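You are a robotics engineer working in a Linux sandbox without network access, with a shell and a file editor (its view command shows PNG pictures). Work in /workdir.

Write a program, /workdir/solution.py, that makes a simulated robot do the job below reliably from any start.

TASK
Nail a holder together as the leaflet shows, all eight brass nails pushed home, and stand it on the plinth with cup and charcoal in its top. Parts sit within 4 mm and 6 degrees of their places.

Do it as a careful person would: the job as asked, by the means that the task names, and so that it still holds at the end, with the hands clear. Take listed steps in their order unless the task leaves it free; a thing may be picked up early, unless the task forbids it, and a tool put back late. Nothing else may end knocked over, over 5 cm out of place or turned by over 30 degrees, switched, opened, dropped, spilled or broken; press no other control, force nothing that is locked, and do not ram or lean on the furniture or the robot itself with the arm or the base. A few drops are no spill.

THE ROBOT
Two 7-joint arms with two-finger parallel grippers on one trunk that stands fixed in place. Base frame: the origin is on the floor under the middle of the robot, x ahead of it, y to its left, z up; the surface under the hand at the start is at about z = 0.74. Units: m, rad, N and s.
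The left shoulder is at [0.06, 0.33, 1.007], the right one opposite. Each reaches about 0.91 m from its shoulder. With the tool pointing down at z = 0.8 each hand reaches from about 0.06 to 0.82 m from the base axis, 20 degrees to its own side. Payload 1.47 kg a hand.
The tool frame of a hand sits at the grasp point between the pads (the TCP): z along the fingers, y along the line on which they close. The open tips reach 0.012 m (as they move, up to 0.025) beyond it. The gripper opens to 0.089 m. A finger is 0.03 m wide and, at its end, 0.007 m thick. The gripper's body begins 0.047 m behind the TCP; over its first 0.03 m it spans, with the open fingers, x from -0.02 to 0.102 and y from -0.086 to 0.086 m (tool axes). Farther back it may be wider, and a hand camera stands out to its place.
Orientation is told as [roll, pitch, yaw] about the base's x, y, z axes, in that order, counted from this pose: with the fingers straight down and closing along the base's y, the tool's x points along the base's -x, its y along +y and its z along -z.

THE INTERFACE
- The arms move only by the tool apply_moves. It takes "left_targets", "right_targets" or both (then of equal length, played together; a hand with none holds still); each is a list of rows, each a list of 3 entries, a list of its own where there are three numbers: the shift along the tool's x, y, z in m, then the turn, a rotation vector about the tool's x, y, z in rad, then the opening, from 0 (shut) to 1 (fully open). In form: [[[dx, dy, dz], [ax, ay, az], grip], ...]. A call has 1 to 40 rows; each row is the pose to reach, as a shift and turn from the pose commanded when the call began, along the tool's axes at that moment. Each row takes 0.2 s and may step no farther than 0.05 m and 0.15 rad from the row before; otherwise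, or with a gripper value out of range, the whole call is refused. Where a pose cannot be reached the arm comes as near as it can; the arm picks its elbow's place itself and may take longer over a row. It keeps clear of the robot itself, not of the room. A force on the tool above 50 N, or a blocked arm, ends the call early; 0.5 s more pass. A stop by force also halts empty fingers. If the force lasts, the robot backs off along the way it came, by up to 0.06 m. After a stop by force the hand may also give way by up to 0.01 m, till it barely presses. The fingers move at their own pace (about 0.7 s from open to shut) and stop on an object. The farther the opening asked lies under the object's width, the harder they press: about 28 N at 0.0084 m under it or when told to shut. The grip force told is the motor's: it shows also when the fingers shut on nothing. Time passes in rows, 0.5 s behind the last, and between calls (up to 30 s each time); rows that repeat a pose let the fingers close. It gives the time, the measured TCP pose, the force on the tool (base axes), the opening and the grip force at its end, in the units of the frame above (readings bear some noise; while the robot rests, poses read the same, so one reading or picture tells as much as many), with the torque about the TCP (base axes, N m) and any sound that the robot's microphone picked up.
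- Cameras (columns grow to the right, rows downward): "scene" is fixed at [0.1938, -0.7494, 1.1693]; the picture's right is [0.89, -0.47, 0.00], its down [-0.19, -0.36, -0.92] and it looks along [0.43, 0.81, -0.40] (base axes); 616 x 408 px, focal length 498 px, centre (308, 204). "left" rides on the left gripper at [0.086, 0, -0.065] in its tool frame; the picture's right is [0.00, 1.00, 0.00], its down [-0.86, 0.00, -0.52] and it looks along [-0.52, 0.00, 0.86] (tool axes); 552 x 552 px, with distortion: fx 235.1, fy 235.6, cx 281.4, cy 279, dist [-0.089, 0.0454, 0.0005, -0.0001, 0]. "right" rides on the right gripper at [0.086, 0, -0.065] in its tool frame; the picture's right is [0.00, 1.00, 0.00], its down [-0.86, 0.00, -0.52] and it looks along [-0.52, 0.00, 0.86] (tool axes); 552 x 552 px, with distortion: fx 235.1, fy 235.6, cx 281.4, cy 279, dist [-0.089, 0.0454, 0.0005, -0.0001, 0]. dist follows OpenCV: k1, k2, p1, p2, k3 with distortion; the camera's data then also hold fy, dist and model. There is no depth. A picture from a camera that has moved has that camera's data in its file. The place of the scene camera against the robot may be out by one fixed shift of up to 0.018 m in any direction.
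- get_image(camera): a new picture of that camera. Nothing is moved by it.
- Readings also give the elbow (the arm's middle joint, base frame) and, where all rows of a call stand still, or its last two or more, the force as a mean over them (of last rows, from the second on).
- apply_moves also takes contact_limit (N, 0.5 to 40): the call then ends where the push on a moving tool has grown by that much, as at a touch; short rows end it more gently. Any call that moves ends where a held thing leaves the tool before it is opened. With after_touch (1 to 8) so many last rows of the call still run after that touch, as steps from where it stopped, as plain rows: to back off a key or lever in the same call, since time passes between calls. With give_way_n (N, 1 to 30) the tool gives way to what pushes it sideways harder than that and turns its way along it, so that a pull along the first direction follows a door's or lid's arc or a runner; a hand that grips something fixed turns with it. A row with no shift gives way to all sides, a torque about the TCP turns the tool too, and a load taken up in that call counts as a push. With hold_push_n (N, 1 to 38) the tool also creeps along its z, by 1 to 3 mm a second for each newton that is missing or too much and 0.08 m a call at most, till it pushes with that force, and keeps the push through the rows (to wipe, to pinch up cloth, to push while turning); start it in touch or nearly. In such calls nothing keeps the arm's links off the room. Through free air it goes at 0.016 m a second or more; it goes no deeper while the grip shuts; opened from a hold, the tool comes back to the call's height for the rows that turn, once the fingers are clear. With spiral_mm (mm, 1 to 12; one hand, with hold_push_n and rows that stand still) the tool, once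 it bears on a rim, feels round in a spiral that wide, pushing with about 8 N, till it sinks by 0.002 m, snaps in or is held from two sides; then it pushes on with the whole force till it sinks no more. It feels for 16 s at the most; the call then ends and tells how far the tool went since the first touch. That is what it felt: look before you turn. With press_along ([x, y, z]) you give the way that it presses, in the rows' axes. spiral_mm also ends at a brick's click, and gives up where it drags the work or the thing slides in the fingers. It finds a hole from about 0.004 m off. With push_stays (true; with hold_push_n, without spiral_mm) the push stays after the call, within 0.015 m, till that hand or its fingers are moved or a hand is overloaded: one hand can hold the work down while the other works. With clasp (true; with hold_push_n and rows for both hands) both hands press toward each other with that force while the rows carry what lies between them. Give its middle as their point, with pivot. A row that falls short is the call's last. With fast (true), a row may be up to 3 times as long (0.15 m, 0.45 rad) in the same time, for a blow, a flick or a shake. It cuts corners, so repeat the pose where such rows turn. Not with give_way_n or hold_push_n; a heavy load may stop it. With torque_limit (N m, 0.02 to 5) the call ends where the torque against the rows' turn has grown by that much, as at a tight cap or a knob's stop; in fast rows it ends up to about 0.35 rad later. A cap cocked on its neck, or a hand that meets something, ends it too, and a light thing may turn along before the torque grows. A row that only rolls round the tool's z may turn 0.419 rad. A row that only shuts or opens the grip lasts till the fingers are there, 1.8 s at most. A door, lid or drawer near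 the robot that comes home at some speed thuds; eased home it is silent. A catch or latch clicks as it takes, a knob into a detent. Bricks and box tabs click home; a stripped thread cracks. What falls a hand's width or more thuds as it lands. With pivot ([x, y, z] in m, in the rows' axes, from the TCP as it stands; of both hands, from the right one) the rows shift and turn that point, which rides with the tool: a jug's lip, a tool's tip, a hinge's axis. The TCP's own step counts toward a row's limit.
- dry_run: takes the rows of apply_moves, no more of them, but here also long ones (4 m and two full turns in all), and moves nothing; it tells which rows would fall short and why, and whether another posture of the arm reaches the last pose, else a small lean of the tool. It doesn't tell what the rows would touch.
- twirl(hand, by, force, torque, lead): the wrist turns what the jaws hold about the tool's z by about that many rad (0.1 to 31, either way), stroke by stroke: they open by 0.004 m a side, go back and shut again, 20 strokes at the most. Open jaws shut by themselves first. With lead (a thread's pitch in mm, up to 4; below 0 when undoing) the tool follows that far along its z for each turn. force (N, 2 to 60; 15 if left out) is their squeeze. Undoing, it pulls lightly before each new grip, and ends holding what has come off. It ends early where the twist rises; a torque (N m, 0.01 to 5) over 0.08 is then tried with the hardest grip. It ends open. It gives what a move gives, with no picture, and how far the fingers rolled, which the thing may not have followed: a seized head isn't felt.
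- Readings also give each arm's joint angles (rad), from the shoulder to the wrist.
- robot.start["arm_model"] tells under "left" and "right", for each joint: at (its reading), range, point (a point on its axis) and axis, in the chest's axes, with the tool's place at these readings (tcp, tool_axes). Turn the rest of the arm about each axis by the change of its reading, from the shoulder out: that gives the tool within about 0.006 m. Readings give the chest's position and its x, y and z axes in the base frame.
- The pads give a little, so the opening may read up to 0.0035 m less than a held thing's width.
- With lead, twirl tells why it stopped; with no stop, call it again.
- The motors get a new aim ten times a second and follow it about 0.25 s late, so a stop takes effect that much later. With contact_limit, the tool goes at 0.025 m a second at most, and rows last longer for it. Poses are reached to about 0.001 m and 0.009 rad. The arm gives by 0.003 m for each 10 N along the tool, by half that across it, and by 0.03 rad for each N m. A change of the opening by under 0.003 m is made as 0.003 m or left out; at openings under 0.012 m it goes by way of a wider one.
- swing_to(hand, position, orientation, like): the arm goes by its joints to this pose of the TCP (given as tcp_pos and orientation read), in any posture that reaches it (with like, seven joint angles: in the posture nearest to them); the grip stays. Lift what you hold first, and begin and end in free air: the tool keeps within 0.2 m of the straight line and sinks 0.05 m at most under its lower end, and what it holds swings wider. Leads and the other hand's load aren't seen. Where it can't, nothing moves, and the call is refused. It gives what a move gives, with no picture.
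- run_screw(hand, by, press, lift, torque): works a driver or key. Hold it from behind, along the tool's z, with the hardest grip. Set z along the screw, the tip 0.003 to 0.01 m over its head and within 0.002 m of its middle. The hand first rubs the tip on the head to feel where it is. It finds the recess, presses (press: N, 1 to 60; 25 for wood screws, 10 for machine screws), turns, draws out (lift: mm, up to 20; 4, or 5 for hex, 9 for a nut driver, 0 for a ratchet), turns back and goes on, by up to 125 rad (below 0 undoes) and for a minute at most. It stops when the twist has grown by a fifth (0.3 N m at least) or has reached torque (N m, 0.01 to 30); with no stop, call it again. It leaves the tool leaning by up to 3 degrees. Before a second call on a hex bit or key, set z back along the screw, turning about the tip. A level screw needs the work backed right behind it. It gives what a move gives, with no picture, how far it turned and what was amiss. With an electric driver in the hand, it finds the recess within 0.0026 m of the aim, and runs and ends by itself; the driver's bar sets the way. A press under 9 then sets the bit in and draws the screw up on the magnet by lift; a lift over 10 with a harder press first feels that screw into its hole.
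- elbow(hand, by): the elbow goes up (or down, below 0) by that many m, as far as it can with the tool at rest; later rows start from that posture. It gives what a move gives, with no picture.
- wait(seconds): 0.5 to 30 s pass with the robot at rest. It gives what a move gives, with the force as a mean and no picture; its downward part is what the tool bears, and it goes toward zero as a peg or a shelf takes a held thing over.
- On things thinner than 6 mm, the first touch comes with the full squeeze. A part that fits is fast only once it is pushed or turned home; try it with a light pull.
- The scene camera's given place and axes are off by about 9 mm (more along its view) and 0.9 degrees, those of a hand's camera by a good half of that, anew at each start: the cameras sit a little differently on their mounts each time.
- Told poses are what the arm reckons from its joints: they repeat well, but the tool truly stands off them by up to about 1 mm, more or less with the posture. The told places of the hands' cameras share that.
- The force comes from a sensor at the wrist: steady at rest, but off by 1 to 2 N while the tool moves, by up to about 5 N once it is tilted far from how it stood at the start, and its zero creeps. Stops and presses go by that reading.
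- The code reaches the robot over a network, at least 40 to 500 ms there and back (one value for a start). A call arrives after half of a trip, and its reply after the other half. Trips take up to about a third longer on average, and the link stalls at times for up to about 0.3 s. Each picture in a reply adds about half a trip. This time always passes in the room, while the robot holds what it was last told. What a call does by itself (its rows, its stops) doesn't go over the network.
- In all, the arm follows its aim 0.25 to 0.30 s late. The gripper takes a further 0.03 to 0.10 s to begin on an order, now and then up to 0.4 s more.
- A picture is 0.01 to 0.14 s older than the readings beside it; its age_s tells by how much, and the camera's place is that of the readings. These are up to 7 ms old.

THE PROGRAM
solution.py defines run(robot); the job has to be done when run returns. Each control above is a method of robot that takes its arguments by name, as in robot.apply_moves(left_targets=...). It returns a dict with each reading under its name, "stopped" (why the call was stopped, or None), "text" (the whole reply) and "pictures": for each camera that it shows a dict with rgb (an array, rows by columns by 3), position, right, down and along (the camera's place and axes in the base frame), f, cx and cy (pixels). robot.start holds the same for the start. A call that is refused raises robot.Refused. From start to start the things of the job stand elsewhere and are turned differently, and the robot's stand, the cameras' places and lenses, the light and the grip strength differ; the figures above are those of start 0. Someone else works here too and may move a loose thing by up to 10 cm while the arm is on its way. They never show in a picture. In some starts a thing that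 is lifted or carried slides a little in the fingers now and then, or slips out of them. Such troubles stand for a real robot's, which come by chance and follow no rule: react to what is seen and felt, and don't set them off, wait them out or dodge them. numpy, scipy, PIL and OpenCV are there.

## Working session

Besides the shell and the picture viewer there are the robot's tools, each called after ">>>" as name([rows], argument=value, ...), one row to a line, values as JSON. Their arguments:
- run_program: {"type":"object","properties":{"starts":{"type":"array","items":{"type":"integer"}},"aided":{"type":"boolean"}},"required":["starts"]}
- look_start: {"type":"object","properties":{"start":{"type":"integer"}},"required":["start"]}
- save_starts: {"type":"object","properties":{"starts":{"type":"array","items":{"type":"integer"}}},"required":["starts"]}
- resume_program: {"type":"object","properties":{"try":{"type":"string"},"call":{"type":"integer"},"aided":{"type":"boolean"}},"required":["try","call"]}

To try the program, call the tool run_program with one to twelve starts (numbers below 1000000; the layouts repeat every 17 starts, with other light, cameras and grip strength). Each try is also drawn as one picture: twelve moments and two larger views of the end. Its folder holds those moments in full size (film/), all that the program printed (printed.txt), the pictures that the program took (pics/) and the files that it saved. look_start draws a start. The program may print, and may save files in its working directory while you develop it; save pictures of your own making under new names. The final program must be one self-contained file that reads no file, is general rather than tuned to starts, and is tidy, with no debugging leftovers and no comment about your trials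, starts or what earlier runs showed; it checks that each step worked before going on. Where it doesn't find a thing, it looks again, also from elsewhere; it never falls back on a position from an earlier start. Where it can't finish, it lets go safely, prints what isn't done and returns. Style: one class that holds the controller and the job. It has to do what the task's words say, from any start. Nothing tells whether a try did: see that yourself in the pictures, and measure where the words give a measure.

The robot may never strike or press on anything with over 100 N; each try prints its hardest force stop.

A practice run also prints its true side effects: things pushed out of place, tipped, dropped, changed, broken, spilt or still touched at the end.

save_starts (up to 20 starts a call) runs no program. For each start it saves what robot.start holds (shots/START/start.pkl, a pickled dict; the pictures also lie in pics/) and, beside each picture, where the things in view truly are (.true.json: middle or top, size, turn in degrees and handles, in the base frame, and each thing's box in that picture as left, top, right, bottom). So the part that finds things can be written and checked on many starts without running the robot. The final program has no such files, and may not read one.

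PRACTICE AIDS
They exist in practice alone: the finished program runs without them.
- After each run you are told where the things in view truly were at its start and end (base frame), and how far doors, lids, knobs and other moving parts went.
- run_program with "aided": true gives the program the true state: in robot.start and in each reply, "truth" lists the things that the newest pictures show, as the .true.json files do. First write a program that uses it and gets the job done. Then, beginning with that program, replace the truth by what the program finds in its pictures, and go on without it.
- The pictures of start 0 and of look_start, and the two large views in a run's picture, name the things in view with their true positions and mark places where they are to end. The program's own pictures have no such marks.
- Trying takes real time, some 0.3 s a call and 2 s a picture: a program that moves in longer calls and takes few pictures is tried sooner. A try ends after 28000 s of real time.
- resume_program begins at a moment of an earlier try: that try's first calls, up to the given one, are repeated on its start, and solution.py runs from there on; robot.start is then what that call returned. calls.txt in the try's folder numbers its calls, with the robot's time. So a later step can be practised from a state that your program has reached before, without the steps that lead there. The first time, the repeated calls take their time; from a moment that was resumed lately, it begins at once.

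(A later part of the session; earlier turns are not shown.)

```bash
cd /workdir && cat src/i_carry.py src/j_work.py
```

```text
    # Taking, passing and putting

    def refit(self, item, views, spread, frame=None):
        """Corrects a thing's pose from the views. Tells whether they show it there."""
        loads = [self.held(hand) for hand, load in self.load.items() if load and load.name != item.name]
        around = solids_of(self.others(item.name, "table") + loads)
        if item.shape is NAIL:
            screens = grown(around, MM) if item.name in self.things else []
            patches = [patch_of(view, carry(item.pose, NAIL_BALLS[:, :3]), 11 * MM, screens) for view in views]
            steps = itertools.product(*[both_ways(3 * MM, 6 * MM) if far > 5 * MM else [0] for far in spread[:3]], [0], [0], [0])
            pose, agreement = fit_nail(patches, [nudged(item.pose, step, frame) for step in steps], spread, frame)
        else:
            fits = []
            for step in np.vstack([np.zeros(6), self.chance.normal(0, 0.6, (23, 6)) * spread]):
                fits.append(fit_pose(views, item.shape, nudged(item.pose, step, frame), spread, around, (12, 8, 5, 3, 2, 1.5), frame))
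                pose, agreement, _ = max(fits, key=lambda fit: fit[1])
                if agreement > 0.9 - 0.02 * len(fits) and sum(close(fit[0], pose, MM, DEG) for fit in fits) > 2:
                    break
        self.log("refit", item.name, agreement, pose, "by", (pose[:3, 3] - item.pose[:3, 3]) @ (np.eye(4) if frame is None else frame)[:3, :3] / MM, rotvec(pose @ inverse(item.pose)) @ (np.eye(4) if frame is None else frame)[:3, :3] / DEG, item.shape is NAIL or len(fits))  #dev
        if agreement > 0.45:
            item.pose = pose
        return agreement > 0.45

    def confirm(self, item, views, spread):
        if not self.refit(item, views, spread):
            item.lost = True
            raise Trouble(f"the {item.name} isn't where it was")

    def held(self, hand):
        load = self.load[hand]
        return thing(load.name, load.shape, self.measured(hand) @ load.pose)

    def measure_load(self, hand, views, spread=None, pivot=(0, 0, 0.02)):
        """Corrects how a load sits in a hand, by shifts along the tool's axes and turns about them at a pivot."""
        item, tool = self.held(hand), self.measured(hand)
        if not self.refit(item, views, spread or (PINCHED if self.width(hand) < 0.02 else SPANNED), tool @ shift(*pivot)):
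            raise Trouble(f"the {item.name} isn't to be seen in the {hand} hand")
        self.load[hand].pose = inverse(tool) @ item.pose

    def reach(self, hand, tool, force=5, slack=2.5 * MM):
        """Feels its way to a pose, and goes back if it meets something before."""
        start = self.aim[hand]
        if not self.move(hand, tool, slack + 3 * MM, contact_limit=force) and not close(self.aim[hand], tool, slack, 0.05):
            self.move(hand, start)
            raise Trouble(f"the {hand} hand met something")

    def grasp(self, hand, item, grip):
        width = self.set_fingers(hand, grip.width - grip.play - 8 * MM)
        if abs(width - grip.width) > grip.play:
            self.set_fingers(hand, grip.opening)
            raise Trouble(f"the {hand} hand missed the {item.name}")
        pose = inverse(self.measured(hand)) @ item.pose @ grip.tool
        load = self.load[hand] = thing(item.name, item.shape, shift(pose[0, 3], 0, pose[2, 3]) @ inverse(grip.tool))
        load.width, load.grip = width, grip

    def let_go(self, hand):
        load, self.load[hand] = self.load[hand], None
        self.set_fingers(hand, load.grip.release)

    def hover(self, hand, tool, least, opening=None):
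        """Takes a hand close to a pose, with a straight way left. Gives the shift from that pose."""
        self.make_way(OTHER[hand], tool)
        pose = self.clear_of(hand, tool, 10 * MM, least, opening)
        self.travel(hand, pose, tool)
        return pose @ inverse(tool)

    def take(self, item, way):
        """Picks a thing up. Till that has worked, it counts as lost."""
        hand, grip = way.hand, way.grip
        item.pose = way.pose
        self.set_fingers(hand, WIDE_OPEN)
        offset = self.hover(hand, item.pose @ grip.tool, 0.04, grip.opening)
        self.confirm(item, [self.picture(hand)], LYING)
        tool, item.lost = item.pose @ grip.tool, True
        self.opening[hand] = grip.opening
        self.move(hand, offset @ tool)
        if clearance([tool], grip.opening, [self.things["table"]])[0] < 2.5 * MM:
            self.reach(hand, shift(z=-3 * MM) @ tool, 3, 5.5 * MM)
        else:
            self.reach(hand, tool)
        self.grasp(hand, item, grip)
        del self.things[item.name]
        self.move(hand, self.clear_of(hand, tool, 10 * MM, 0.04), contact_limit=15)

    def hand_over(self, giver, grip):
        taker, load = OTHER[giver], self.load[giver]
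        if load.shape is not NAIL:
            self.measure_load(giver, [self.picture(giver)])
        near = grip.tool @ shift(z=-0.02 - 0.45 * load.size)
        far = near @ shift(x=-0.075, z=-0.03)
        pose = self.meeting(giver, grip, far)
        self.set_fingers(taker, grip.opening)
        self.make_way(taker, pose)
        self.travel(giver, pose, pose @ shift(z=-0.07))
        item = self.held(giver)
        self.travel(taker, item.pose @ far, item.pose @ grip.tool)
        views = [self.picture(taker)]
        self.move(taker, item.pose @ near)
        self.measure_load(giver, views + [self.picture(taker)], [0.01] * 3 + [0] * 3 if item.shape is NAIL else LOOSE)
        item = self.held(giver)
        self.move(taker, item.pose @ near)
        self.reach(taker, item.pose @ grip.tool, 4, 3 * MM)
        self.grasp(taker, item, grip)
        self.let_go(giver)
        self.move(giver, pose @ shift(z=-0.07))

    def fetch(self, item, targets):
        """Gets a thing into a hand so that it can be brought to one of the (cost, pose) targets. Gives the hand and that pose."""
        for _ in range(6):
            ways = self.choose(item, targets, item.kind.grips) or self.choose(item, targets, item.kind.all_grips)
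            if ways:
                pick, put = ways
                self.log("fetch", item.name, pick.hand, pick.cost, put.hand, put.cost, put.pose @ put.grip.tool @ DOWN)  #dev
                if not self.load[pick.hand]:
                    self.take(item, pick)
                if put.hand != pick.hand:
                    self.hand_over(pick.hand, put.grip)
                return put.hand, put.pose
            if not self.ways(item, targets, item.kind.grips, True):
                break
            item = self.set_aside(item)
            item = self.find_again(item) if item.lost else item
        raise Trouble(f"there is no way to hold the {item.name}")

    def set_aside(self, item):
        """Lays a thing on a free part of the table that is easy to reach. If it can't be gripped, it is dragged."""
        jig, loose = self.things["jig"].pose, item.name in self.things
        pose = item.pose if loose else self.held(LEFT if self.load[LEFT] else RIGHT).pose
        level = placed(pose, (0, 0, TABLE_TOP - (item.shape.corners @ pose[2, :3]).min()))
        spots = carry(jig, at_height(ground_grid(TABLE[0] + 0.05, TABLE[1] - 0.05, 0.01), 0.005)).reshape(-1, 3)
        room = gaps(spots, self.others(item.name, "table")) - min(item.size, 0.06)
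        costs = np.where(room > 0.015, 15 * norm(spots[:, :2] - HANDY) + 150 * np.maximum(0.04 - room, 0), np.inf)
        targets = []
        while len(targets) < 32 and costs.min() < np.inf:
            spot = spots[costs.argmin()]
            targets += [(costs.min(), shift(*spot[:2]) @ turn(z=yaw * DEG) @ level) for yaw in range(0, 360, 45)]
            costs[norm(spots - spot) < 0.07] = np.inf
        ways = self.choose(item, targets, self.rough_grips(item) if loose else [], np.inf, 1)
        if not ways and loose:
            return self.drag(item)
        if not ways:
            raise Trouble(f"there is no room for the {item.name}")
        pick, put = ways
        self.log("aside", item.name, pick.hand, pick.cost, put.cost, put.pose)  #dev
        if loose:
            self.take(item, pick)
        tool = put.pose @ put.grip.tool
        self.hover(put.hand, tool, 0.03)
        item = self.set_down(put.hand, tool, 25 * MM)
        item.lost = True
        return item

    def drag(self, item):
        """Draws a thing toward the open under the shut finger tips."""
        def judge(option):
            hand, tool, way = option
            tools = [shift(*middle + part) @ tool for part in (0, way / 2, way)]
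            room = clearance(tools, 0, self.others(item.name)).min()
            return squeeze(room) + self.plan(hand, [shift(z=0.07) @ tools[0], tools[0], tools[2]])[0] if room > 0.5 * MM else np.inf

        middle, options = item.pose[:3, 3].copy(), []
        for way in at_height(np.array(circle(0.04, 24)), 0):
            room = gaps(middle + np.outer((0.15, 0.3, 0.6, 1), way), self.others(item.name, "table"))
            cost = 200 * (0.03 - room).clip(0).mean() + 30 * norm((middle + way)[:2] - HANDY)
            for roll, lean, yaw, x, y in self.chance.uniform(-1, 1, (100, 5)) * (0.55, 0.55, np.pi, 8 * MM, 3 * MM):
                tool = turn(roll, lean) @ turn(z=yaw) @ DOWN @ shift(x, y, -tip_reach(0) - HEAD_RADIUS)
                options += [(cost + 6 * np.hypot(roll, lean) - abs(tool[:3, 0] @ unit(way)), (hand, tool, way)) for hand in OTHER]
        best = self.cheapest(options, judge)
        if best is None:
            raise Trouble(f"there is no way to shift the {item.name}")
        hand, tool, way = best
        self.log("drag", item.name, hand, tool @ DOWN, way / MM, judge(best))  #dev
        self.set_fingers(hand, WIDE_OPEN)
        offset = self.hover(hand, shift(*middle) @ tool, 0.04, MM)
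        self.confirm(item, [self.picture(hand)], LYING)
        tool, item.lost = shift(*item.pose[:3, 3]) @ tool, True
        self.opening[hand] = 0
        self.move(hand, offset @ tool)
        self.reach(hand, shift(z=-3 * MM) @ tool, 2.5, 8 * MM)
        self.move(hand, shift(*way) @ self.aim[hand], 1, 1.5 * MM, hold_push_n=4)
        self.aim[hand] = self.measured(hand)
        self.move(hand, self.clear_of(hand, self.aim[hand], AIR, 0.05))
        return item

    def set_down(self, hand, tool, slack):
        """Lowers a load till it bears on something near a pose, and lets it go there."""
        load, start = self.load[hand], self.aim[hand]
        self.move(hand, shift(z=-slack - 4 * MM) @ tool, 2 * slack + 6 * MM, contact_limit=10 if load.size > 0.07 else 4)
        if not close(self.measured(hand), tool, slack + MM, 0.1):
            self.move(hand, start)
            raise Trouble(f"the {load.name} doesn't come to rest where it should")
        self.move(hand, shift(z=self.measured(hand)[2, 3] - self.aim[hand][2, 3]) @ self.aim[hand])
        item = self.note(load.name, load.shape, self.held(hand).pose)
        self.let_go(hand)
        self.move(hand, self.clear_of(hand, self.aim[hand], AIR, 0.05), contact_limit=10)
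        if self.room(hand, [self.aim[hand]], WIDE_OPEN)[0] > 5 * MM:
            self.set_fingers(hand, WIDE_OPEN)
        return item

    def base_in(self, views, base, insist=False):
        """Where the views show a thing that something is put on. The jig stays, so it only tells how the arm is off."""
        if base.kind:
            (self.confirm if insist else self.refit)(base, views, LYING)
            return base.pose
        around = solids_of(self.others(base.name, "table") + [self.held(hand) for hand in OTHER if self.load[hand]])
        pose, agreement, _ = fit_pose(views, base.shape, base.pose, SLIGHT, around, (10, 7, 5, 3, 2, 1.5))
        self.log("base", agreement, inverse(base.pose) @ pose)  #dev
        return pose if agreement > 0.45 else base.pose

    def place(self, name, base, *places):
        """Brings a thing to any of its places on a base."""
        base = self.things[base]
        hand, target = self.fetch(self.things.get(name) or self.load[LEFT] or self.load[RIGHT], [(0, base.pose @ place) for place in places])
        load, place = self.load[hand], inverse(base.pose) @ target
        offset = self.hover(hand, target @ inverse(load.pose), 0.02)
        views = [self.picture(hand)]
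        self.measure_load(hand, views)
        seen = self.base_in(views, base, self.variety % 2 == 0)
        tool = seen @ place @ inverse(load.pose)
        self.move(hand, shift(z=-5 * MM) @ offset @ tool)
        item = self.set_down(hand, tool, 3.5 * MM)
        views = [self.picture(hand)]
        seen = self.base_in(views, base)
        pose, agreement, _ = fit_pose(views, item.shape, seen @ place, SEATED, solids_of(self.others(name, "table")), (4, 3, 2, 1.5))
        self.log("sits", name, agreement, inverse(seen @ place) @ pose)  #dev
        item.pose = pose
        if agreement < 0.6:
            self.confirm(item, views, LOOSE)
        if not close(item.pose, seen @ place, 3 * MM, 4 * DEG):
            raise Trouble(f"the {name} doesn't sit in its place")

    # Nailing

    def set_nail(self, name, hole):
        """Sticks a nail through a hole of a keyhole panel into the side panel under it."""
        panel = self.things[name]
        mouth = panel.pose @ shift(*hole) @ OVER
        nails = sorted(self.loose_nails(), key=lambda item: gaps(item.pose[None, :3, 3], [self.things["jig"]])[0])
        nail = self.load[LEFT] or self.load[RIGHT] or (nails[self.variety % len(nails)] if nails else self.find_nails())
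        hand, target = self.fetch(nail, [(1.5 * abs(np.cos(yaw)), mouth @ turn(z=yaw) @ shift(z=-7 * MM)) for yaw in np.arange(0, 360, 30) * DEG])
        load, mouth = self.load[hand], placed(target, mouth[:3, 3])
        inward = shift(*-7 * MM * np.sign(hole[1]) * panel.pose[:3, 1])

        def at(depth):
            return mouth @ shift(z=depth * MM - NAIL_LENGTH) @ inverse(load.pose)

        self.make_way(OTHER[hand], at(16))
        self.travel(hand, inward @ at(-10), at(16))
        if self.move(hand, inward @ at(8), 18 * MM, 0.6 * MM, contact_limit=3):
            raise Trouble("a nail doesn't stand out of the fingers")
        touch = self.measured(hand)
        self.move(hand, inverse(inward) @ shift(z=8 * MM) @ self.aim[hand])
        view = self.picture(hand)
        self.confirm(panel, [view], SEATED)
        point, darkness = hole_in(view, placed(mouth, carry(panel.pose, hole)))
        self.log("hole", (point - carry(panel.pose, hole)) / MM, darkness)  #dev
        if darkness < 0.05:
            raise Trouble("a nail hole isn't to be seen")
        mouth = placed(mouth, point)
        load.pose = load.pose @ shift(z=-carry(inverse(mouth) @ touch @ load.pose, NAIL_POINT)[2])
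        self.measure_load(hand, [view], [0.01, 0.002, 0, 0.01, 0.005, 0], carry(load.pose, NAIL_POINT))
        self.log("in hand", load.pose, "nominal", inverse(load.grip.tool))  #dev
        self.move(hand, at(-3))
        if not self.move(hand, at(5), 8 * MM, 0.7 * MM, contact_limit=3) and not close(self.aim[hand], at(5), 2.5 * MM, 0.05):
            raise Trouble("a nail missed its hole")
        self.move(hand, at(19), 14 * MM, 0.8 * MM, contact_limit=16)
        self.log("pushed to", (inverse(mouth) @ self.held(hand).pose)[:3, 3] / MM + (0, 0, 20), self.force(hand))  #dev
        if not close(self.measured(hand), at(17), 7 * MM, 0.05):
            self.move(hand, at(-25))
            raise Trouble("a nail doesn't go into the side panel")
        self.let_go(hand)
        self.nails_left -= 1
        self.standing = hand, placed(turn_between(self.aim[hand][:3, 2], mouth[:3, 2]) @ self.aim[hand], point)

    def nail(self, name, hole):
        """Sets a nail and presses on it with the shut finger tips till it snaps home."""
        if not self.standing:
            self.set_nail(name, hole)
        hand, mouth = self.standing

        def at(height):
            return mouth @ shift(z=-height * MM - tip_reach(0))

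        self.make_way(OTHER[hand], at(0))
        self.travel(hand, at(21), at(0))
        self.set_fingers(hand, 0)
        self.move(hand, at(-22), 37 * MM, contact_limit=38)
        home, height = "snap" in self.readings["text"], -(inverse(at(0)) @ self.measured(hand))[2, 3]
        self.log("pressed to", height / MM, self.force(hand))  #dev
        self.move(hand, at(30))
        if home or height < 2 * HEAD_HALF + MM:
            self.standing, self.nails_left = None, self.nails_left + (not home)
        if not home:
            raise Trouble("a nail doesn't go home")

    def join(self, name, panel, *parts):
        """Takes a nailed panel and the parts under it as one thing from now on."""
        self.note(name, KINDS[name].shape, self.things.pop(panel).pose @ inverse(FACE_PLACE))
        for part in parts:
            del self.things[part]

    # The job

    def recover(self):
        """Gets the hands into free air on their own sides, lays down what is badly held, and finds what is lost."""
        for hand in sorted(OTHER, key=lambda hand: bool(self.load[hand])):
            self.withdraw(hand)
        for hand in (LEFT, RIGHT, LEFT):
            with contextlib.suppress(Trouble):
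                self.make_way(hand, shift(0.45, 0, TABLE_TOP + 0.15) @ DOWN)
        load = self.load[LEFT] or self.load[RIGHT]
        if load and (self.variety % 3 == 2 or not any(load.grip is grip for grip in load.kind.all_grips)):
            self.set_aside(load)
        for item in [item for item in self.things.values() if item.lost]:
            self.find_again(item)

    def persist(self, step, *arguments):
        """Does a step, and again with more variety as long as it runs into trouble."""
        for self.variety in range(TRIES):
            try:
                if self.variety:
                    self.recover()
                return step(*arguments)
            except Trouble:
                self.log("TROUBLE", sys.exc_info()[1])  #dev
                if self.variety == TRIES - 1:
                    raise

    def steps(self):
        def nailing(panel):
            return [(f"push nail {number} home in {panel}", self.nail, panel, hole) for number, hole in enumerate(HOLES, 1)]

        half = turn(z=np.pi)
        return [("find the things", self.survey),
                ("stand side panel 1 in bay A", self.place, "side panel 1", "jig", BAY_A @ SIDE_PLACES[1]),
                ("stand side panel 2 in bay A", self.place, "side panel 2", "jig", BAY_A @ SIDE_PLACES[0]),
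                ("lay keyhole panel 1 on", self.place, "keyhole panel 1", "jig", BAY_A @ FACE_PLACE),
                *nailing("keyhole panel 1"),
                ("", self.join, "trough", "keyhole panel 1", "side panel 1", "side panel 2"),
                ("turn it over into bay B", self.place, "trough", "jig", BAY_B @ OVER),
                ("lay keyhole panel 2 on", self.place, "keyhole panel 2", "jig", BAY_B @ FACE_PLACE),
                *nailing("keyhole panel 2"),
                ("", self.join, "holder", "keyhole panel 2", "trough"),
                ("stand the holder on the plinth", self.place, "holder", "plinth", ON_PLINTH, half @ ON_PLINTH),
                ("hang the cup in the holder", self.place, "cup", "holder", CUP_PLACE, CUP_PLACE @ half),
                ("lay the charcoal in the cup", self.place, "charcoal", "cup", at_mm(z=9), at_mm(z=9) @ half)]
```

```bash
cd /workdir && cat src/d_view.py src/e_nail.py; cat dev/t_end.py; cat dev/lib.py
```

```text
# Pictures. A view holds a picture, its lens, the poses of tool and camera, and the solids of the other hand.

def project(view, points, camera=None):
    camera = view.camera if camera is None else camera
    local = (points - camera[:3, 3]) @ camera[:3, :3]
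    depth = np.maximum(local[..., 2], 1e-4)
    x, y = np.clip(local[..., 0] / depth, -3, 3), np.clip(local[..., 1] / depth, -3, 3)
    k1, k2, p1, p2, k3 = view.dist
    r = np.minimum(x * x + y * y, view.widest)
    gain = 1 + r * (k1 + r * (k2 + r * k3))
    bent = np.stack([x * gain + 2 * p1 * x * y + p2 * (r + 2 * x * x), y * gain + p1 * (r + 2 * y * y) + 2 * p2 * x * y], -1)
    return bent * view.focal + view.centre


def sample(image, pixels):
    flat = pixels.reshape(len(pixels), -1, 2).astype(np.float32)
    return cv2.remap(image, flat, None, cv2.INTER_LINEAR).reshape(pixels.shape[:-1] + image.shape[2:])


def free_of_hand(view, margin):
    """The pixels that the hand itself doesn't cover."""
    free = np.zeros(view.rgb.shape[:2], np.float32)
    free[4:-4, 4:-4] = 1
    grid = np.stack(np.meshgrid(np.arange(0, free.shape[1], 4), np.arange(0, free.shape[0], 4)), -1) + 1.5
    eye = view.camera[:3, 3]
    covered = hidden(eye, eye + 0.3 * rays_of(view, grid), solids_at(hand_shape(view.width, margin), view.tool))
    covered = cv2.resize(covered.reshape(grid.shape[:2]).astype(np.float32), free.shape[::-1])
    return free * (covered < 0.3)


def rays_of(view, pixels):
    lens = np.array([[view.focal[0], 0, view.centre[0]], [0, view.focal[1], view.centre[1]], [0, 0, 1]])
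    flat = cv2.undistortPointsIter(np.reshape(pixels, (-1, 1, 2)).astype(float), lens, view.dist, None, None, (3, 20, 1e-4))
    return unit(np.c_[flat[:, 0], np.ones(len(flat))] @ view.camera[:3, :3].T)


def in_sight(view, points, solids=()):
    if not len(points):
        return np.zeros(0, bool)
    seen = sample(view.free, project(view, points)) > 0.99
    seen[seen] = ~hidden(view.camera[:3, 3], points[seen], list(solids) + view.partner)
    return seen


def visible_edges(view, samples, pose, solids):
    points = carry(pose, samples.points)
    facing = dot(samples.faces @ pose[:3, :3].T, unit(view.camera[:3, 3] - points)[:, None])
    index = np.flatnonzero(facing.max(1) > 0.12)
    return index[in_sight(view, points[index], solids)]


def find_edges(view, points, along, reach):
    """For points on model edges: the nearby picture edge, the measure across it, and its strength from 0 to 1.

    The unit of length is a pixel or, close by, 0.6 mm.
    """
    pixels = project(view, points)
    scale = np.maximum(0.6 * MM * view.focal[0] / norm(points - view.camera[:3, 3]), 1)[:, None]
    tangent = unit(project(view, points + along * MM) - pixels) * scale
    across = tangent[:, ::-1] * [1, -1]
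    steps = np.arange(-reach - 1, reach + 1.1, 0.5)
    line = pixels[:, None] + steps[:, None] * across[:, None]
    profile = sum(sample(view.tone, line + k * tangent[:, None]) for k in (-1.5, -0.5, 0.5, 1.5)) / 4
    slope = norm(profile[:, 2:] - profile[:, :-2])
    before, here, after, steps = slope[:, :-2], slope[:, 1:-1], slope[:, 2:], steps[2:-2]
    merit = np.sqrt(here) * (here >= before) * (here > after) * np.exp(-(steps / reach) ** 2)
    rows, best = np.arange(len(pixels)), merit.argmax(1)
    before, here, after = before[rows, best], here[rows, best], after[rows, best]
    offset = steps[best] + np.clip(0.25 * (after - before) / np.maximum(2 * here - before - after, 1e-6), -0.25, 0.25)
    strength = np.clip((here - 0.015) / 0.06, 0, 1) * (merit[rows, best] > 0)
    return pixels + offset[:, None] * across, across / scale ** 2, strength


def solve(misfit, weights, spread, tolerance, start):
    """Robust least squares for small changes that are expected within their spread."""
    change = start.copy()
    base = misfit(change)
    slopes = np.stack([(misfit(change + step) - base) / 1e-5 for step in 1e-5 * np.eye(len(change))], 1)
    prior = np.diag(1 / np.square(spread))
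    for _ in range(6):
        trust = weights / (1 + ((base + slopes @ (change - start)) / tolerance) ** 2) ** 2
        change = start - np.linalg.solve(slopes.T @ (slopes * trust[:, None]) + prior, slopes.T @ (base * trust) + prior @ start)
    return change


def nudge(change):
    return shift(*change[:3]) @ turn(*change[3:6])


def nudged(pose, change, frame=None):
    """A pose shifted along a frame's axes and turned about them; without one, the base axes at the pose's own origin."""
    frame = shift(*pose[:3, 3]) if frame is None else frame
    return frame @ nudge(change) @ inverse(frame) @ pose


def told_camera(picture):
    told = np.eye(4)
    told[:3, :3] = Rotation.from_matrix(np.transpose([picture["right"], picture["down"], picture["along"]])).as_matrix()
    return placed(told, picture["position"])


def make_view(picture, mount, correction, width, margin):
    rgb = np.asarray(picture["rgb"], np.float32)
    told = told_camera(picture)
    view = SimpleNamespace(rgb=rgb, tone=cv2.GaussianBlur(np.sqrt(rgb + 8) / 5, (0, 0), 0.6), width=width, partner=[],
                           told=told, camera=told @ correction, tool=told @ inverse(mount),
                           dist=np.array(picture.get("dist", np.zeros(5)), float),
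                           focal=np.array([picture["f"], picture.get("fy", picture["f"])]),
                           centre=np.array([picture["cx"], picture["cy"]]) - 0.5)
    view.widest = 1.3 * np.sum((view.centre / view.focal) ** 2)
    view.free = free_of_hand(view, margin)
    return view


def fit_pose(views, shape, pose, spread, around=(), reaches=(5, 3, 2, 1.5), frame=None, calibrate=False):
    """Lays a shape's edges on those in the views.

    The spread says how far the pose may move and turn in the frame. Gives the pose, the share
    of the edges that agree, and (when calibrating) what is to be added to the cameras' poses.
    """
    samples = edge_samples(shape, 2 * MM)
    spread = np.maximum(np.r_[spread, [5 * MM] * 3 + [0.01] * 3] if calibrate else spread, 1e-7) * 0.3
    change, agreement = np.zeros(len(spread)), 0.0

    def camera(view, c):
        return view.camera @ nudge(c[6:]) if calibrate else view.camera

    def misfit(c):
        points = carry(nudged(pose, c, frame), samples.points)
        return np.concatenate([dot(project(v, points[i], camera(v, c)) - at, across) for v, i, at, across, _ in found])

    for reach in reaches:
        now, found = nudged(pose, change, frame), []
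        for view in views:
            trial = SimpleNamespace(**{**vars(view), "camera": camera(view, change)})
            index = visible_edges(trial, samples, now, solids_at(shape, now) + list(around))
            if len(index):
                found.append((view, index) + find_edges(trial, carry(now, samples.points[index]),
                                                        samples.along[index] @ now[:3, :3].T, reach))
        if sum(len(f[1]) for f in found) < 20:
            return pose, 0.0, np.eye(4)
        strength = np.concatenate([f[4] for f in found])
        change = solve(misfit, strength, spread, 0.6 * reach, change)
        agreement = np.mean(strength * np.exp(-misfit(change) ** 2))
    return nudged(pose, change, frame), agreement, nudge(change[6:]) if calibrate else np.eye(4)


def ground_grid(low, high, cell):
    return np.stack(np.meshgrid(np.arange(low[0], high[0], cell), np.arange(low[1], high[1], cell)), -1)


def at_height(grid, z):
    return np.concatenate([grid, np.full(grid.shape[:-1] + (1,), z)], -1)


def grain_at(views, grid, z):
    """How the pictures' edges run on a level plane: doubled directions, at most 1 long."""
    total, count = np.zeros(grid.shape, np.float32), np.zeros(grid.shape[:2], np.float32)
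    for view in views:
        pixels = project(view, at_height(grid, z))
        plan = cv2.GaussianBlur(sample(view.tone, pixels), (0, 0), 0.7)
        gx, gy = cv2.Sobel(plan, -1, 1, 0) / 8, cv2.Sobel(plan, -1, 0, 1) / 8
        xx, yy, xy = dot(gx, gx), dot(gy, gy), dot(gx, gy)
        weight = cv2.erode(sample(view.free, pixels), np.ones((5, 5))) / (1 + (norm(at_height(grid, z) - view.camera[:3, 3]) / 0.4) ** 4)
        total += np.dstack([xx - yy, 2 * xy]) * (weight / (xx + yy + 0.002))[..., None]
        count += weight
    return total / (count[..., None] + 0.05)


def search(views, shape, rest, low, high, yaws, count, cell=2.5 * MM):
    """The likeliest poses of a shape that lies as in rest, anywhere between two corners and at any of the yaws."""
    lying = moved(shape, rest)
    samples = edge_samples(lying, 2 * cell)
    upper = (samples.faces[:, :, 2].max(1) > 0.45) & ~hidden(np.array([0, 0, 50.0]), samples.points, lying.solids)
    points, along = samples.points[upper], samples.along[upper]
    size = int(norm(points[:, :2]).max() / cell) + 2
    grid = ground_grid(np.asarray(low[:2]) - size * cell, np.asarray(high[:2]) + size * cell, cell)
    levels = np.round(points[:, 2] / (1.6 * cell))
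    grain = {level: grain_at(views, grid, points[levels == level, 2].mean()).transpose(2, 0, 1).copy() for level in set(levels)}
    rows, columns = grid.shape[0] - 2 * size, grid.shape[1] - 2 * size
    scores = np.zeros((len(yaws), rows, columns), np.float32)
    for score, yaw in zip(scores, yaws):
        cells = np.round(carry(turn(z=yaw), points)[:, :2] / cell).astype(int) + size
        for (i, j), level, angle in zip(cells, levels, 2 * (np.arctan2(along[:, 1], along[:, 0]) + yaw)):
            window = grain[level][:, j:j + rows, i:i + columns]
            score -= cv2.addWeighted(window[0], np.cos(angle), window[1], np.sin(angle), 0)
    poses = []
    for _ in range(count):
        k, j, i = np.unravel_index(scores.argmax(), scores.shape)
        poses.append((scores[k, j, i] / len(points), shift(*grid[j + size, i + size]) @ turn(z=yaws[k]) @ rest))
        scores[abs(wrap(yaws - yaws[k])) < 0.5, max(j - 6, 0):j + 7, max(i - 6, 0):i + 7] = -np.inf
    return poses


def jig_in(view, guess, far, yaws):
    """The jig's pose as one view shows it, and how well it agrees."""
    found = [hit for up in np.arange(-18, 19, 6) * MM
             for hit in search([view], JIG, shift(z=guess[2, 3] + up), guess[:3, 3] - far, guess[:3, 3] + far,
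                               heading(guess) + yaws, 1, 3 * MM)]
    fits = [fit_pose([view], JIG, pose, [0.02] * 3 + [0.03] * 3, reaches=(7, 5, 4, 3, 2, 1.5))[:2]
            for _, pose in sorted(found, key=lambda hit: -hit[0])[:3]]
    return max(fits, key=lambda fit: fit[1])


def calibrated(views, jig):
    """From one hand's views at several yaws: the jig's pose, their agreement, and how the camera sits off its told pose."""
    fits = [(view,) + jig_in(view, jig, 0.036, np.arange(-2, 3) * DEG) for view in views]
    fits = [(view.told, inverse(view.camera) @ pose) for view, pose, agreement in fits if agreement > 0.8 * max(f[2] for f in fits)]
    corners = JIG.corners[::8]

    def misfit(c):
        return np.ravel([carry(told @ nudge(c[6:]) @ seen, corners) - carry(nudged(jig, c), corners) for told, seen in fits]) / MM

    change = np.zeros(12)
    for tolerance in (20, 2):
        change = solve(misfit, 0.1, np.r_[0.02, 0.02, 1e-6, 1e-6, 1e-6, 0.03, [8 * MM] * 3, [0.01] * 3], tolerance, change)
    for view in views:
        view.camera = view.told @ nudge(change[6:])
    jig, agreement, more = fit_pose(views, JIG, nudged(jig, change), [0.01, 0.01, 0, 0, 0, 0.02], calibrate=True)
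    return jig, agreement, nudge(change[6:]) @ more


# Nails in pictures.

def yellowness(tone):
    return (tone[..., 1] - tone[..., 2]) / (tone[..., 1] + 0.3)


def brass_spots(views, solids, low, high, z):
    """Places at a height where the pictures agree on something small and yellow, the plainest first."""
    cell = 1.5 * MM
    points = at_height(ground_grid(low, high, cell), z)
    maps, spots = [], []
    for view in views:
        yellow = cv2.morphologyEx(cv2.GaussianBlur(yellowness(view.tone), (0, 0), 0.8), cv2.MORPH_TOPHAT, np.ones((17, 17)))
        maps.append(cv2.dilate(yellow, np.ones((3, 3))))
        plan = cv2.GaussianBlur(sample(yellow * view.free, project(view, points)), (0, 0), 1.5)
        peaks = points[(plan > 0.05) & (plan == cv2.dilate(plan, np.ones((13, 13)))) & (norm(points - view.camera[:3, 3]) < 0.45)]
        spots.append(peaks[in_sight(view, peaks, solids)])
    spots = np.vstack(spots)
    if not len(spots):
        return []
    weights = np.array([in_sight(view, spots, solids) / (1 + (norm(spots - view.camera[:3, 3]) / 0.35) ** 6) for view in views])
    values = np.array([sample(yellow, project(view, spots)) for view, yellow in zip(views, maps)])
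    plain = ((weights * np.sqrt(values)).sum(0) / (weights.sum(0) + 0.1)) ** 2
    found = []
    for i in np.argsort(-plain):
        if plain[i] > 0.03 and all(norm(spots[i] - spot) > 12 * MM for _, spot in found):
            found.append((plain[i], spots[i]))
    return found


def patch_of(view, points, radius, solids=()):
    """The rays and colours of the pixels that look at the space round some points, past the hands and clear of the solids."""
    eye, centre = view.camera[:3, 3], points.mean(0)
    distance = norm(centre - eye)
    if unit(centre - eye) @ view.camera[:3, 2] < 0.55:
        return None
    half = int(2 * (radius + norm(points - centre).max()) / distance * view.focal[0]) + 2
    pixels = (ground_grid((-half, -half), (half, half), 1) + project(view, centre).round()).reshape(-1, 2).astype(int)
    pixels = pixels[((pixels >= 0) & (pixels < view.free.shape[::-1])).all(1)]
    if len(pixels) < 100:
        return None
    rays = rays_of(view, pixels)
    depths = rays @ (points - eye).T
    misses = dot(points - eye, points - eye) - depths ** 2
    ends = eye + rays * np.take_along_axis(depths, misses.argmin(1)[:, None], 1)
    keep = misses.min(1) < radius ** 2
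    keep[keep] = ~(hidden(eye, ends[keep], view.partner + solids_at(hand_shape(view.width), view.tool))
                   | hidden(eye, (ends + radius * rays)[keep], solids))
    if keep.sum() < 100:
        return None
    colours = view.tone[pixels[keep, 1], pixels[keep, 0]]
    return SimpleNamespace(eye=eye, rays=rays[keep], blur=0.4 * distance / view.focal[0], yellow=yellowness(colours),
                           colours=np.linalg.qr(colours - colours.mean(0))[0])


def nail_cover(patch, pose, blur):
    """How much of each pixel a nail covers, scaled to mean 0 and length 1."""
    balls = carry(pose, NAIL_BALLS[:, :3]) - patch.eye
    outside = (np.sqrt(np.maximum(dot(balls, balls) - (patch.rays @ balls.T) ** 2, 0)) - NAIL_BALLS[:, 3]).min(1)
    cover = -np.tanh(outside / (2 * np.hypot(patch.blur, blur)))
    return unit(cover - cover.mean())


def likeness(patches, pose, blur=0.0):
    """How well yellow pixels and a nail at the pose go together, up to 1."""
    return np.average([nail_cover(p, pose, blur) @ unit(p.yellow - p.yellow.mean()) for p in patches],
                      weights=[len(p.rays) for p in patches])


def fit_nail(patches, guesses, spread, frame=None):
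    """Lays a nail on the patches, from the best of the guesses. Gives its pose and its likeness."""
    patches = [patch for patch in patches if patch]
    if not patches:
        return guesses[0], 0.0
    pose, change = max(guesses, key=lambda guess: likeness(patches, guess, 0.6 * MM)), np.zeros(6)

    def misfit(c):
        covers = [nail_cover(p, nudged(pose, c, frame), blur) for p in patches]
        return np.concatenate([(cover - p.colours @ (cover @ p.colours)) * len(cover) ** 0.5 for p, cover in zip(patches, covers)])

    for blur in np.array([1, 1, 0.6, 0.6, 0.3, 0.3, 0, 0, 0, 0]) * MM:
        change = solve(misfit, 0.1, np.maximum(spread, 1e-7), 10, change)
    pose = nudged(pose, change, frame)
    return pose, likeness(patches, pose)


def lying_nail(views, spot, solids):
    """The pose and the likeness of a nail that lies at a spot."""
    patches = [patch_of(view, spot[None], 26 * MM, grown(solids, 2 * MM)) for view in views if in_sight(view, spot[None], solids)[0]]
    guesses = [shift(*spot) @ turn(z=yaw) @ turn(y=90 * DEG) @ shift(z=-along)
               for yaw in np.arange(0, 360, 12) * DEG for along in (0, 3 * MM, 8 * MM)]
    return fit_nail(sorted(filter(None, patches), key=lambda patch: patch.blur)[:3], guesses, [0.01, 0.01, 0, 0, 0, 0.5])


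def hole_in(view, mouth):
    """Where a view shows a hole on the surface of a mouth's pose, and how dark it is."""
    grid = at_height(ground_grid((-8 * MM, -8 * MM), (8 * MM, 8 * MM), 0.1 * MM), 0)
    light = sample(view.tone, project(view, carry(mouth, grid)))[..., :2].mean(-1)
    dark = cv2.morphologyEx(light, cv2.MORPH_BLACKHAT, cv2.getStructuringElement(cv2.MORPH_ELLIPSE, (47, 47)))
    dark = np.where(norm(grid) < 4 * MM, cv2.GaussianBlur(dark, (0, 0), 7), 0)
    return carry(mouth, grid.reshape(-1, 3)[dark.argmax()]), dark.max() / light.max()
exec(open('dev/lib.py').read())
half=turn(z=np.pi)
for s in map(int,sys.argv[1:]):
    self=offline_job(s); T=self.things; J=T['jig'].pose; P=T['plinth'].pose; H=P@ON_PLINTH; out=[]
    def go(name,tg):
        it=T[name]; W=self.ways(it,[(0,p) for p in tg],it.kind.grips,True); K=self.ways(it,[(0,it.pose@t) for t in it.kind.twins],it.kind.grips); C=self.choose(it,[(0,p) for p in tg],it.kind.grips)
        out.append('%s %s/%s:%s'%(name[:4],'%.1f'%K[0].cost if K else 'NONE','%.1f'%W[0].cost if W else 'NONE','%s%s%.1f'%(C[0].hand[0],C[1].hand[0],C[0].cost+C[1].cost) if C else 'NONE')); it.pose=tg[0]
    go('side panel 1',[J@BAY_A@SIDE_PLACES[1]]); go('side panel 2',[J@BAY_A@SIDE_PLACES[0]]); go('keyhole panel 1',[J@BAY_A@FACE_PLACE])
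    for n in list(T):
        if 'side' in n or n=='keyhole panel 1' or T[n].shape is NAIL: del T[n]
    go('keyhole panel 2',[J@BAY_B@FACE_PLACE]); del T['keyhole panel 2']
    self.note('holder',HOLDER,J@BAY_B); go('holder',[H,P@half@ON_PLINTH]); go('cup',[H@CUP_PLACE,H@CUP_PLACE@half]); go('charcoal',[H@CUP_PLACE@at_mm(z=9),H@CUP_PLACE@half@at_mm(z=9)])
    print(s,(P[:2,3]/MM).round(),round(heading(P)/DEG),' '.join(out),flush=True)
import glob,pickle,sys,time,os
for f in sorted(glob.glob('/workdir/src/[a-z]_*.py')): pass
exec(''.join(open(f).read() for f in sorted(glob.glob('/workdir/src/[a-z]_*.py'))))
np.set_printoptions(suppress=True,linewidth=200)
def load(run): return [pickle.load(open(f,'rb')) for f in sorted(glob.glob(run+'/p[0-9]*.pkl'))]
def overlay(view,items,S=600,pad=15,gamma=0.7,others=(),window=None,spacing=2*MM):
    uv=[]; sol=sum((solids_at(s,p) for s,p in items),[])+list(others)
    for s,p in items:
        sm=edge_samples(s,spacing); i=visible_edges(view,sm,p,sol); uv.append(project(view,carry(p,sm.points[i])))
    uv=np.vstack(uv) if uv else np.zeros((0,2))
    if window is not None: c=np.array(window[:2]); h=window[2]
    elif len(uv): c=(uv.min(0)+uv.max(0))/2; h=(uv.max(0)-uv.min(0)).max()/2+pad
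    else: c=np.array([276,276]); h=276
    k=S/(2*h); im=cv2.warpAffine((255*(view.rgb[:,:,::-1]/255.)**gamma).astype(np.uint8),np.array([[k,0,-(c[0]-h)*k],[0,k,-(c[1]-h)*k]]),(S,S),flags=cv2.INTER_CUBIC)
    for q in (uv-c+h)*k: cv2.circle(im,(int(q[0]*8),int(q[1]*8)),7,(255,255,0),-1,cv2.LINE_AA,3)
    return im
def sheet(ims,cols,name='tmp/m.png',labels=None):
    ims=[np.ascontiguousarray(i) for i in ims]
    if labels is not None:
        for i,l in zip(ims,labels): cv2.putText(i,str(l),(4,16),0,0.5,(0,255,255),1,cv2.LINE_AA)
    H=max(i.shape[0] for i in ims); W=max(i.shape[1] for i in ims)
    ims=[cv2.copyMakeBorder(i,0,H-i.shape[0],0,W-i.shape[1],0) for i in ims]
    while len(ims)%cols: ims.append(np.zeros_like(ims[0]))
    cv2.imwrite('/workdir/'+name,np.vstack([np.hstack(ims[i:i+cols]) for i in range(0,len(ims),cols)]))
def shapefit(make,par,pose,views,spread,mount=None,reaches=(5,4,3,2,2,1.5,1.5),perview=False,others=(),pspread=3.0):
    names=list(par); p0=np.array([par[n] for n in names],float); n=len(names)
    base=make(**par); sm=edge_samples(base,2*MM); E=base.edges[sm.edge]
    sp=np.r_[spread,[pspread*MM]*n,[0.005]*3+[0.01]*3 if mount is not None else [1e-7]*6,([0.0003]*3+[0.001]*3)*len(views) if perview else []]
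    x=np.zeros(len(sp)); cams=[v.camera.copy() for v in views]; cache={}
    def shp(x):
        key=x[6:6+n].tobytes()
        if key not in cache: cache[key]=make(**dict(zip(names,p0+x[6:6+n]/MM)))
        return cache[key]
    def pts(x):
        C=shp(x).corners; return carry(pose@nudge(x),C[E[:,0]]*(1-sm.part)+C[E[:,1]]*sm.part)
    def cam(x,k): return cams[k]@nudge(x[6+n:12+n])@(nudge(x[12+n+6*k:]) if perview else np.eye(4))
    for reach in reaches:
        P=pts(x); T=pose@nudge(x); obs=[]; sm.points=carry(inverse(T),P)
        for k,v in enumerate(views):
            v.camera=cam(x,k); i=visible_edges(v,sm,T,solids_at(shp(x),T)+list(others))
            if len(i): obs.append((k,i)+find_edges(v,P[i],sm.along[i]@T[:3,:3].T,reach))
        def mis(x):
            P=pts(x); return np.concatenate([dot(project(views[k],P[i],cam(x,k))-f,a) for k,i,f,a,w in obs])
        w=np.concatenate([o[4] for o in obs]); x=solve(mis,w,sp,reach*0.6,x); r=mis(x)
    print('n',len(r),'score',(w*np.exp(-r*r)).mean().round(3),'med',np.median(abs(r[w>0.5])).round(3))
    for k,v in enumerate(views): v.camera=cam(x,k)
    out={k:round(float(v),2) for k,v in zip(names,p0+x[6:6+n]/MM)}; T=pose@nudge(x)
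    print(out,(T[:3,3]/MM).round(1),(rotvec(T)/DEG).round(2)); 
    if mount is not None: print('mount',(x[6+n:12+n]*1000).round(2))
    return out,T
MOUNT = shift(0.0868, 0.0007, -0.0643) @ turn(y=-31.1 * DEG) @ turn(z=90 * DEG)
def survey_run(s): return sorted(glob.glob('/workdir/runs/00[567]_start%d'%s))[-1]
def all_truth(P):
    out=[]
    for p in P:
        for t in p['truth'] or []:
            if not any(t['name']==u['name'] and norm(np.array(t['centre'])-u['centre'])<0.004 for u in out): out.append(t)
    return out
def view_of(p,corr=None,margin=None):
    v=make_view(p,inverse(p['tool'])@told_camera(p),inverse(told_camera(p))@p['camera'] if corr is None else corr,p['width'],(margin or 2.5)*MM); v.hand=p['cam']
    if 'widths' in p: o=OTHER[v.hand]; v.partner=solids_of([hand_at(p['aim'][o],p['widths'][o])])
    return v
def survey(s):
    P=load(survey_run(s)); C=pickle.load(open('/workdir/tmp/cal.pkl','rb'))[s]
    return [view_of(p,C[p['cam']][1]) for p in P],C[LEFT][0],all_truth(P)
def true_things(T,J):
    o=[('jig',JIG,J)]
    for t in T:
        c=t['centre']; B=shift(c[0],c[1],0.74); y=t.get('yaw',0)*DEG; n=t['name']
        if n=='small plinth': o.append(('plinth',PLINTH,B@turn(z=y)))
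        if n=='tin cup': o.append(('cup',CUP,B@turn(z=y)))
        if n=='charcoal tablet': o.append(('charcoal',CHARCOAL,B))
        if n=='nail block': o.append(('nail block',NAIL_BLOCK,B@turn(z=y+np.pi/2)))
        if n=='slotted block': o.append(('slotted',SLOTTED_BLOCK,B@turn(z=y)))
        if n=='panel rest': o.append(('rack',RACK,B@turn(z=y+np.pi/2)))
        if n=='leaflet': o.append(('leaflet',LEAFLET,B@turn(z=y+np.pi/2)@shift(-0.0975)))
        if n=='drilled side panel': o.append(('side',SIDE_PANEL,B@turn(z=y+np.pi)@SIDE_REST))
        if n=='drilled keyhole panel': o.append(('face',FACE_PANEL,B@turn(z=y+np.pi)@FACE_REST))
    return o
def known_solids(s,V,J,T):
    O=true_things(T,J)
    if not any(o[0]=='leaflet' for o in O):
        c=J[:2,3]; p=search(V,LEAFLET,shift(z=0.74),c+(0.05,-0.15),c+(0.25,0.15),np.arange(-10,11,2)*DEG,1,5*MM)[0][1]
        O.append(('leaflet',LEAFLET,fit_pose(V,LEAFLET,p,[0.01,0.01,0.001,0.002,0.002,0.1],solids_at(JIG,J))[0]))
    return O,sum((solids_at(o[1],o[2]) for o in O),[])
class _Fake:
    def __init__(s,n): s.start=pickle.load(open('/workdir/shots/%d/start.pkl'%n,'rb'))
def offline_job(s):
    self=Job(_Fake(s)); O=pickle.load(open('/workdir/tmp/O%d.pkl'%s,'rb')); n={}
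    SH={'jig':JIG,'plinth':PLINTH,'cup':CUP,'charcoal':CHARCOAL,'nail block':NAIL_BLOCK,'slotted':SLOTTED_BLOCK,'rack':RACK,'leaflet':LEAFLET,'side':SIDE_PANEL,'face':FACE_PANEL}
    for k,p in O:
        n[k]=n.get(k,0)+1
        self.note({'side':'side panel %d'%n[k],'face':'keyhole panel %d'%n[k],'slotted':'slotted block'}.get(k,k),SH[k],p@CHARCOAL_REST if k=='charcoal' else p)
    self.note('borders',BORDERS,self.things['jig'].pose)
    for i,p in enumerate(pickle.load(open('/workdir/tmp/N%d.pkl'%s,'rb'))): self.note('nail %d'%(i+1),NAIL,p)
    return self
Job.log=lambda *a:None
def eul(p): return '%s %s'%((p[:3,3]/MM).round(),(Rotation.from_matrix((p@DOWN)[:3,:3]).as_euler('xyz')/DEG).round())
def restored(path):
    import io
    d = {k: v for k, v in globals().items() if isinstance(v, SimpleNamespace) and k.isupper()}
    for k, v in KINDS.items():
        d['kind ' + k] = v
        for i, g in enumerate(v.all_grips): d['grip %s %d' % (k, i)] = g
    class U(pickle.Unpickler):
        def persistent_load(s, k): return d[k]
    self = Job.__new__(Job); vars(self).update(U(open(path,'rb')).load()); return self
```

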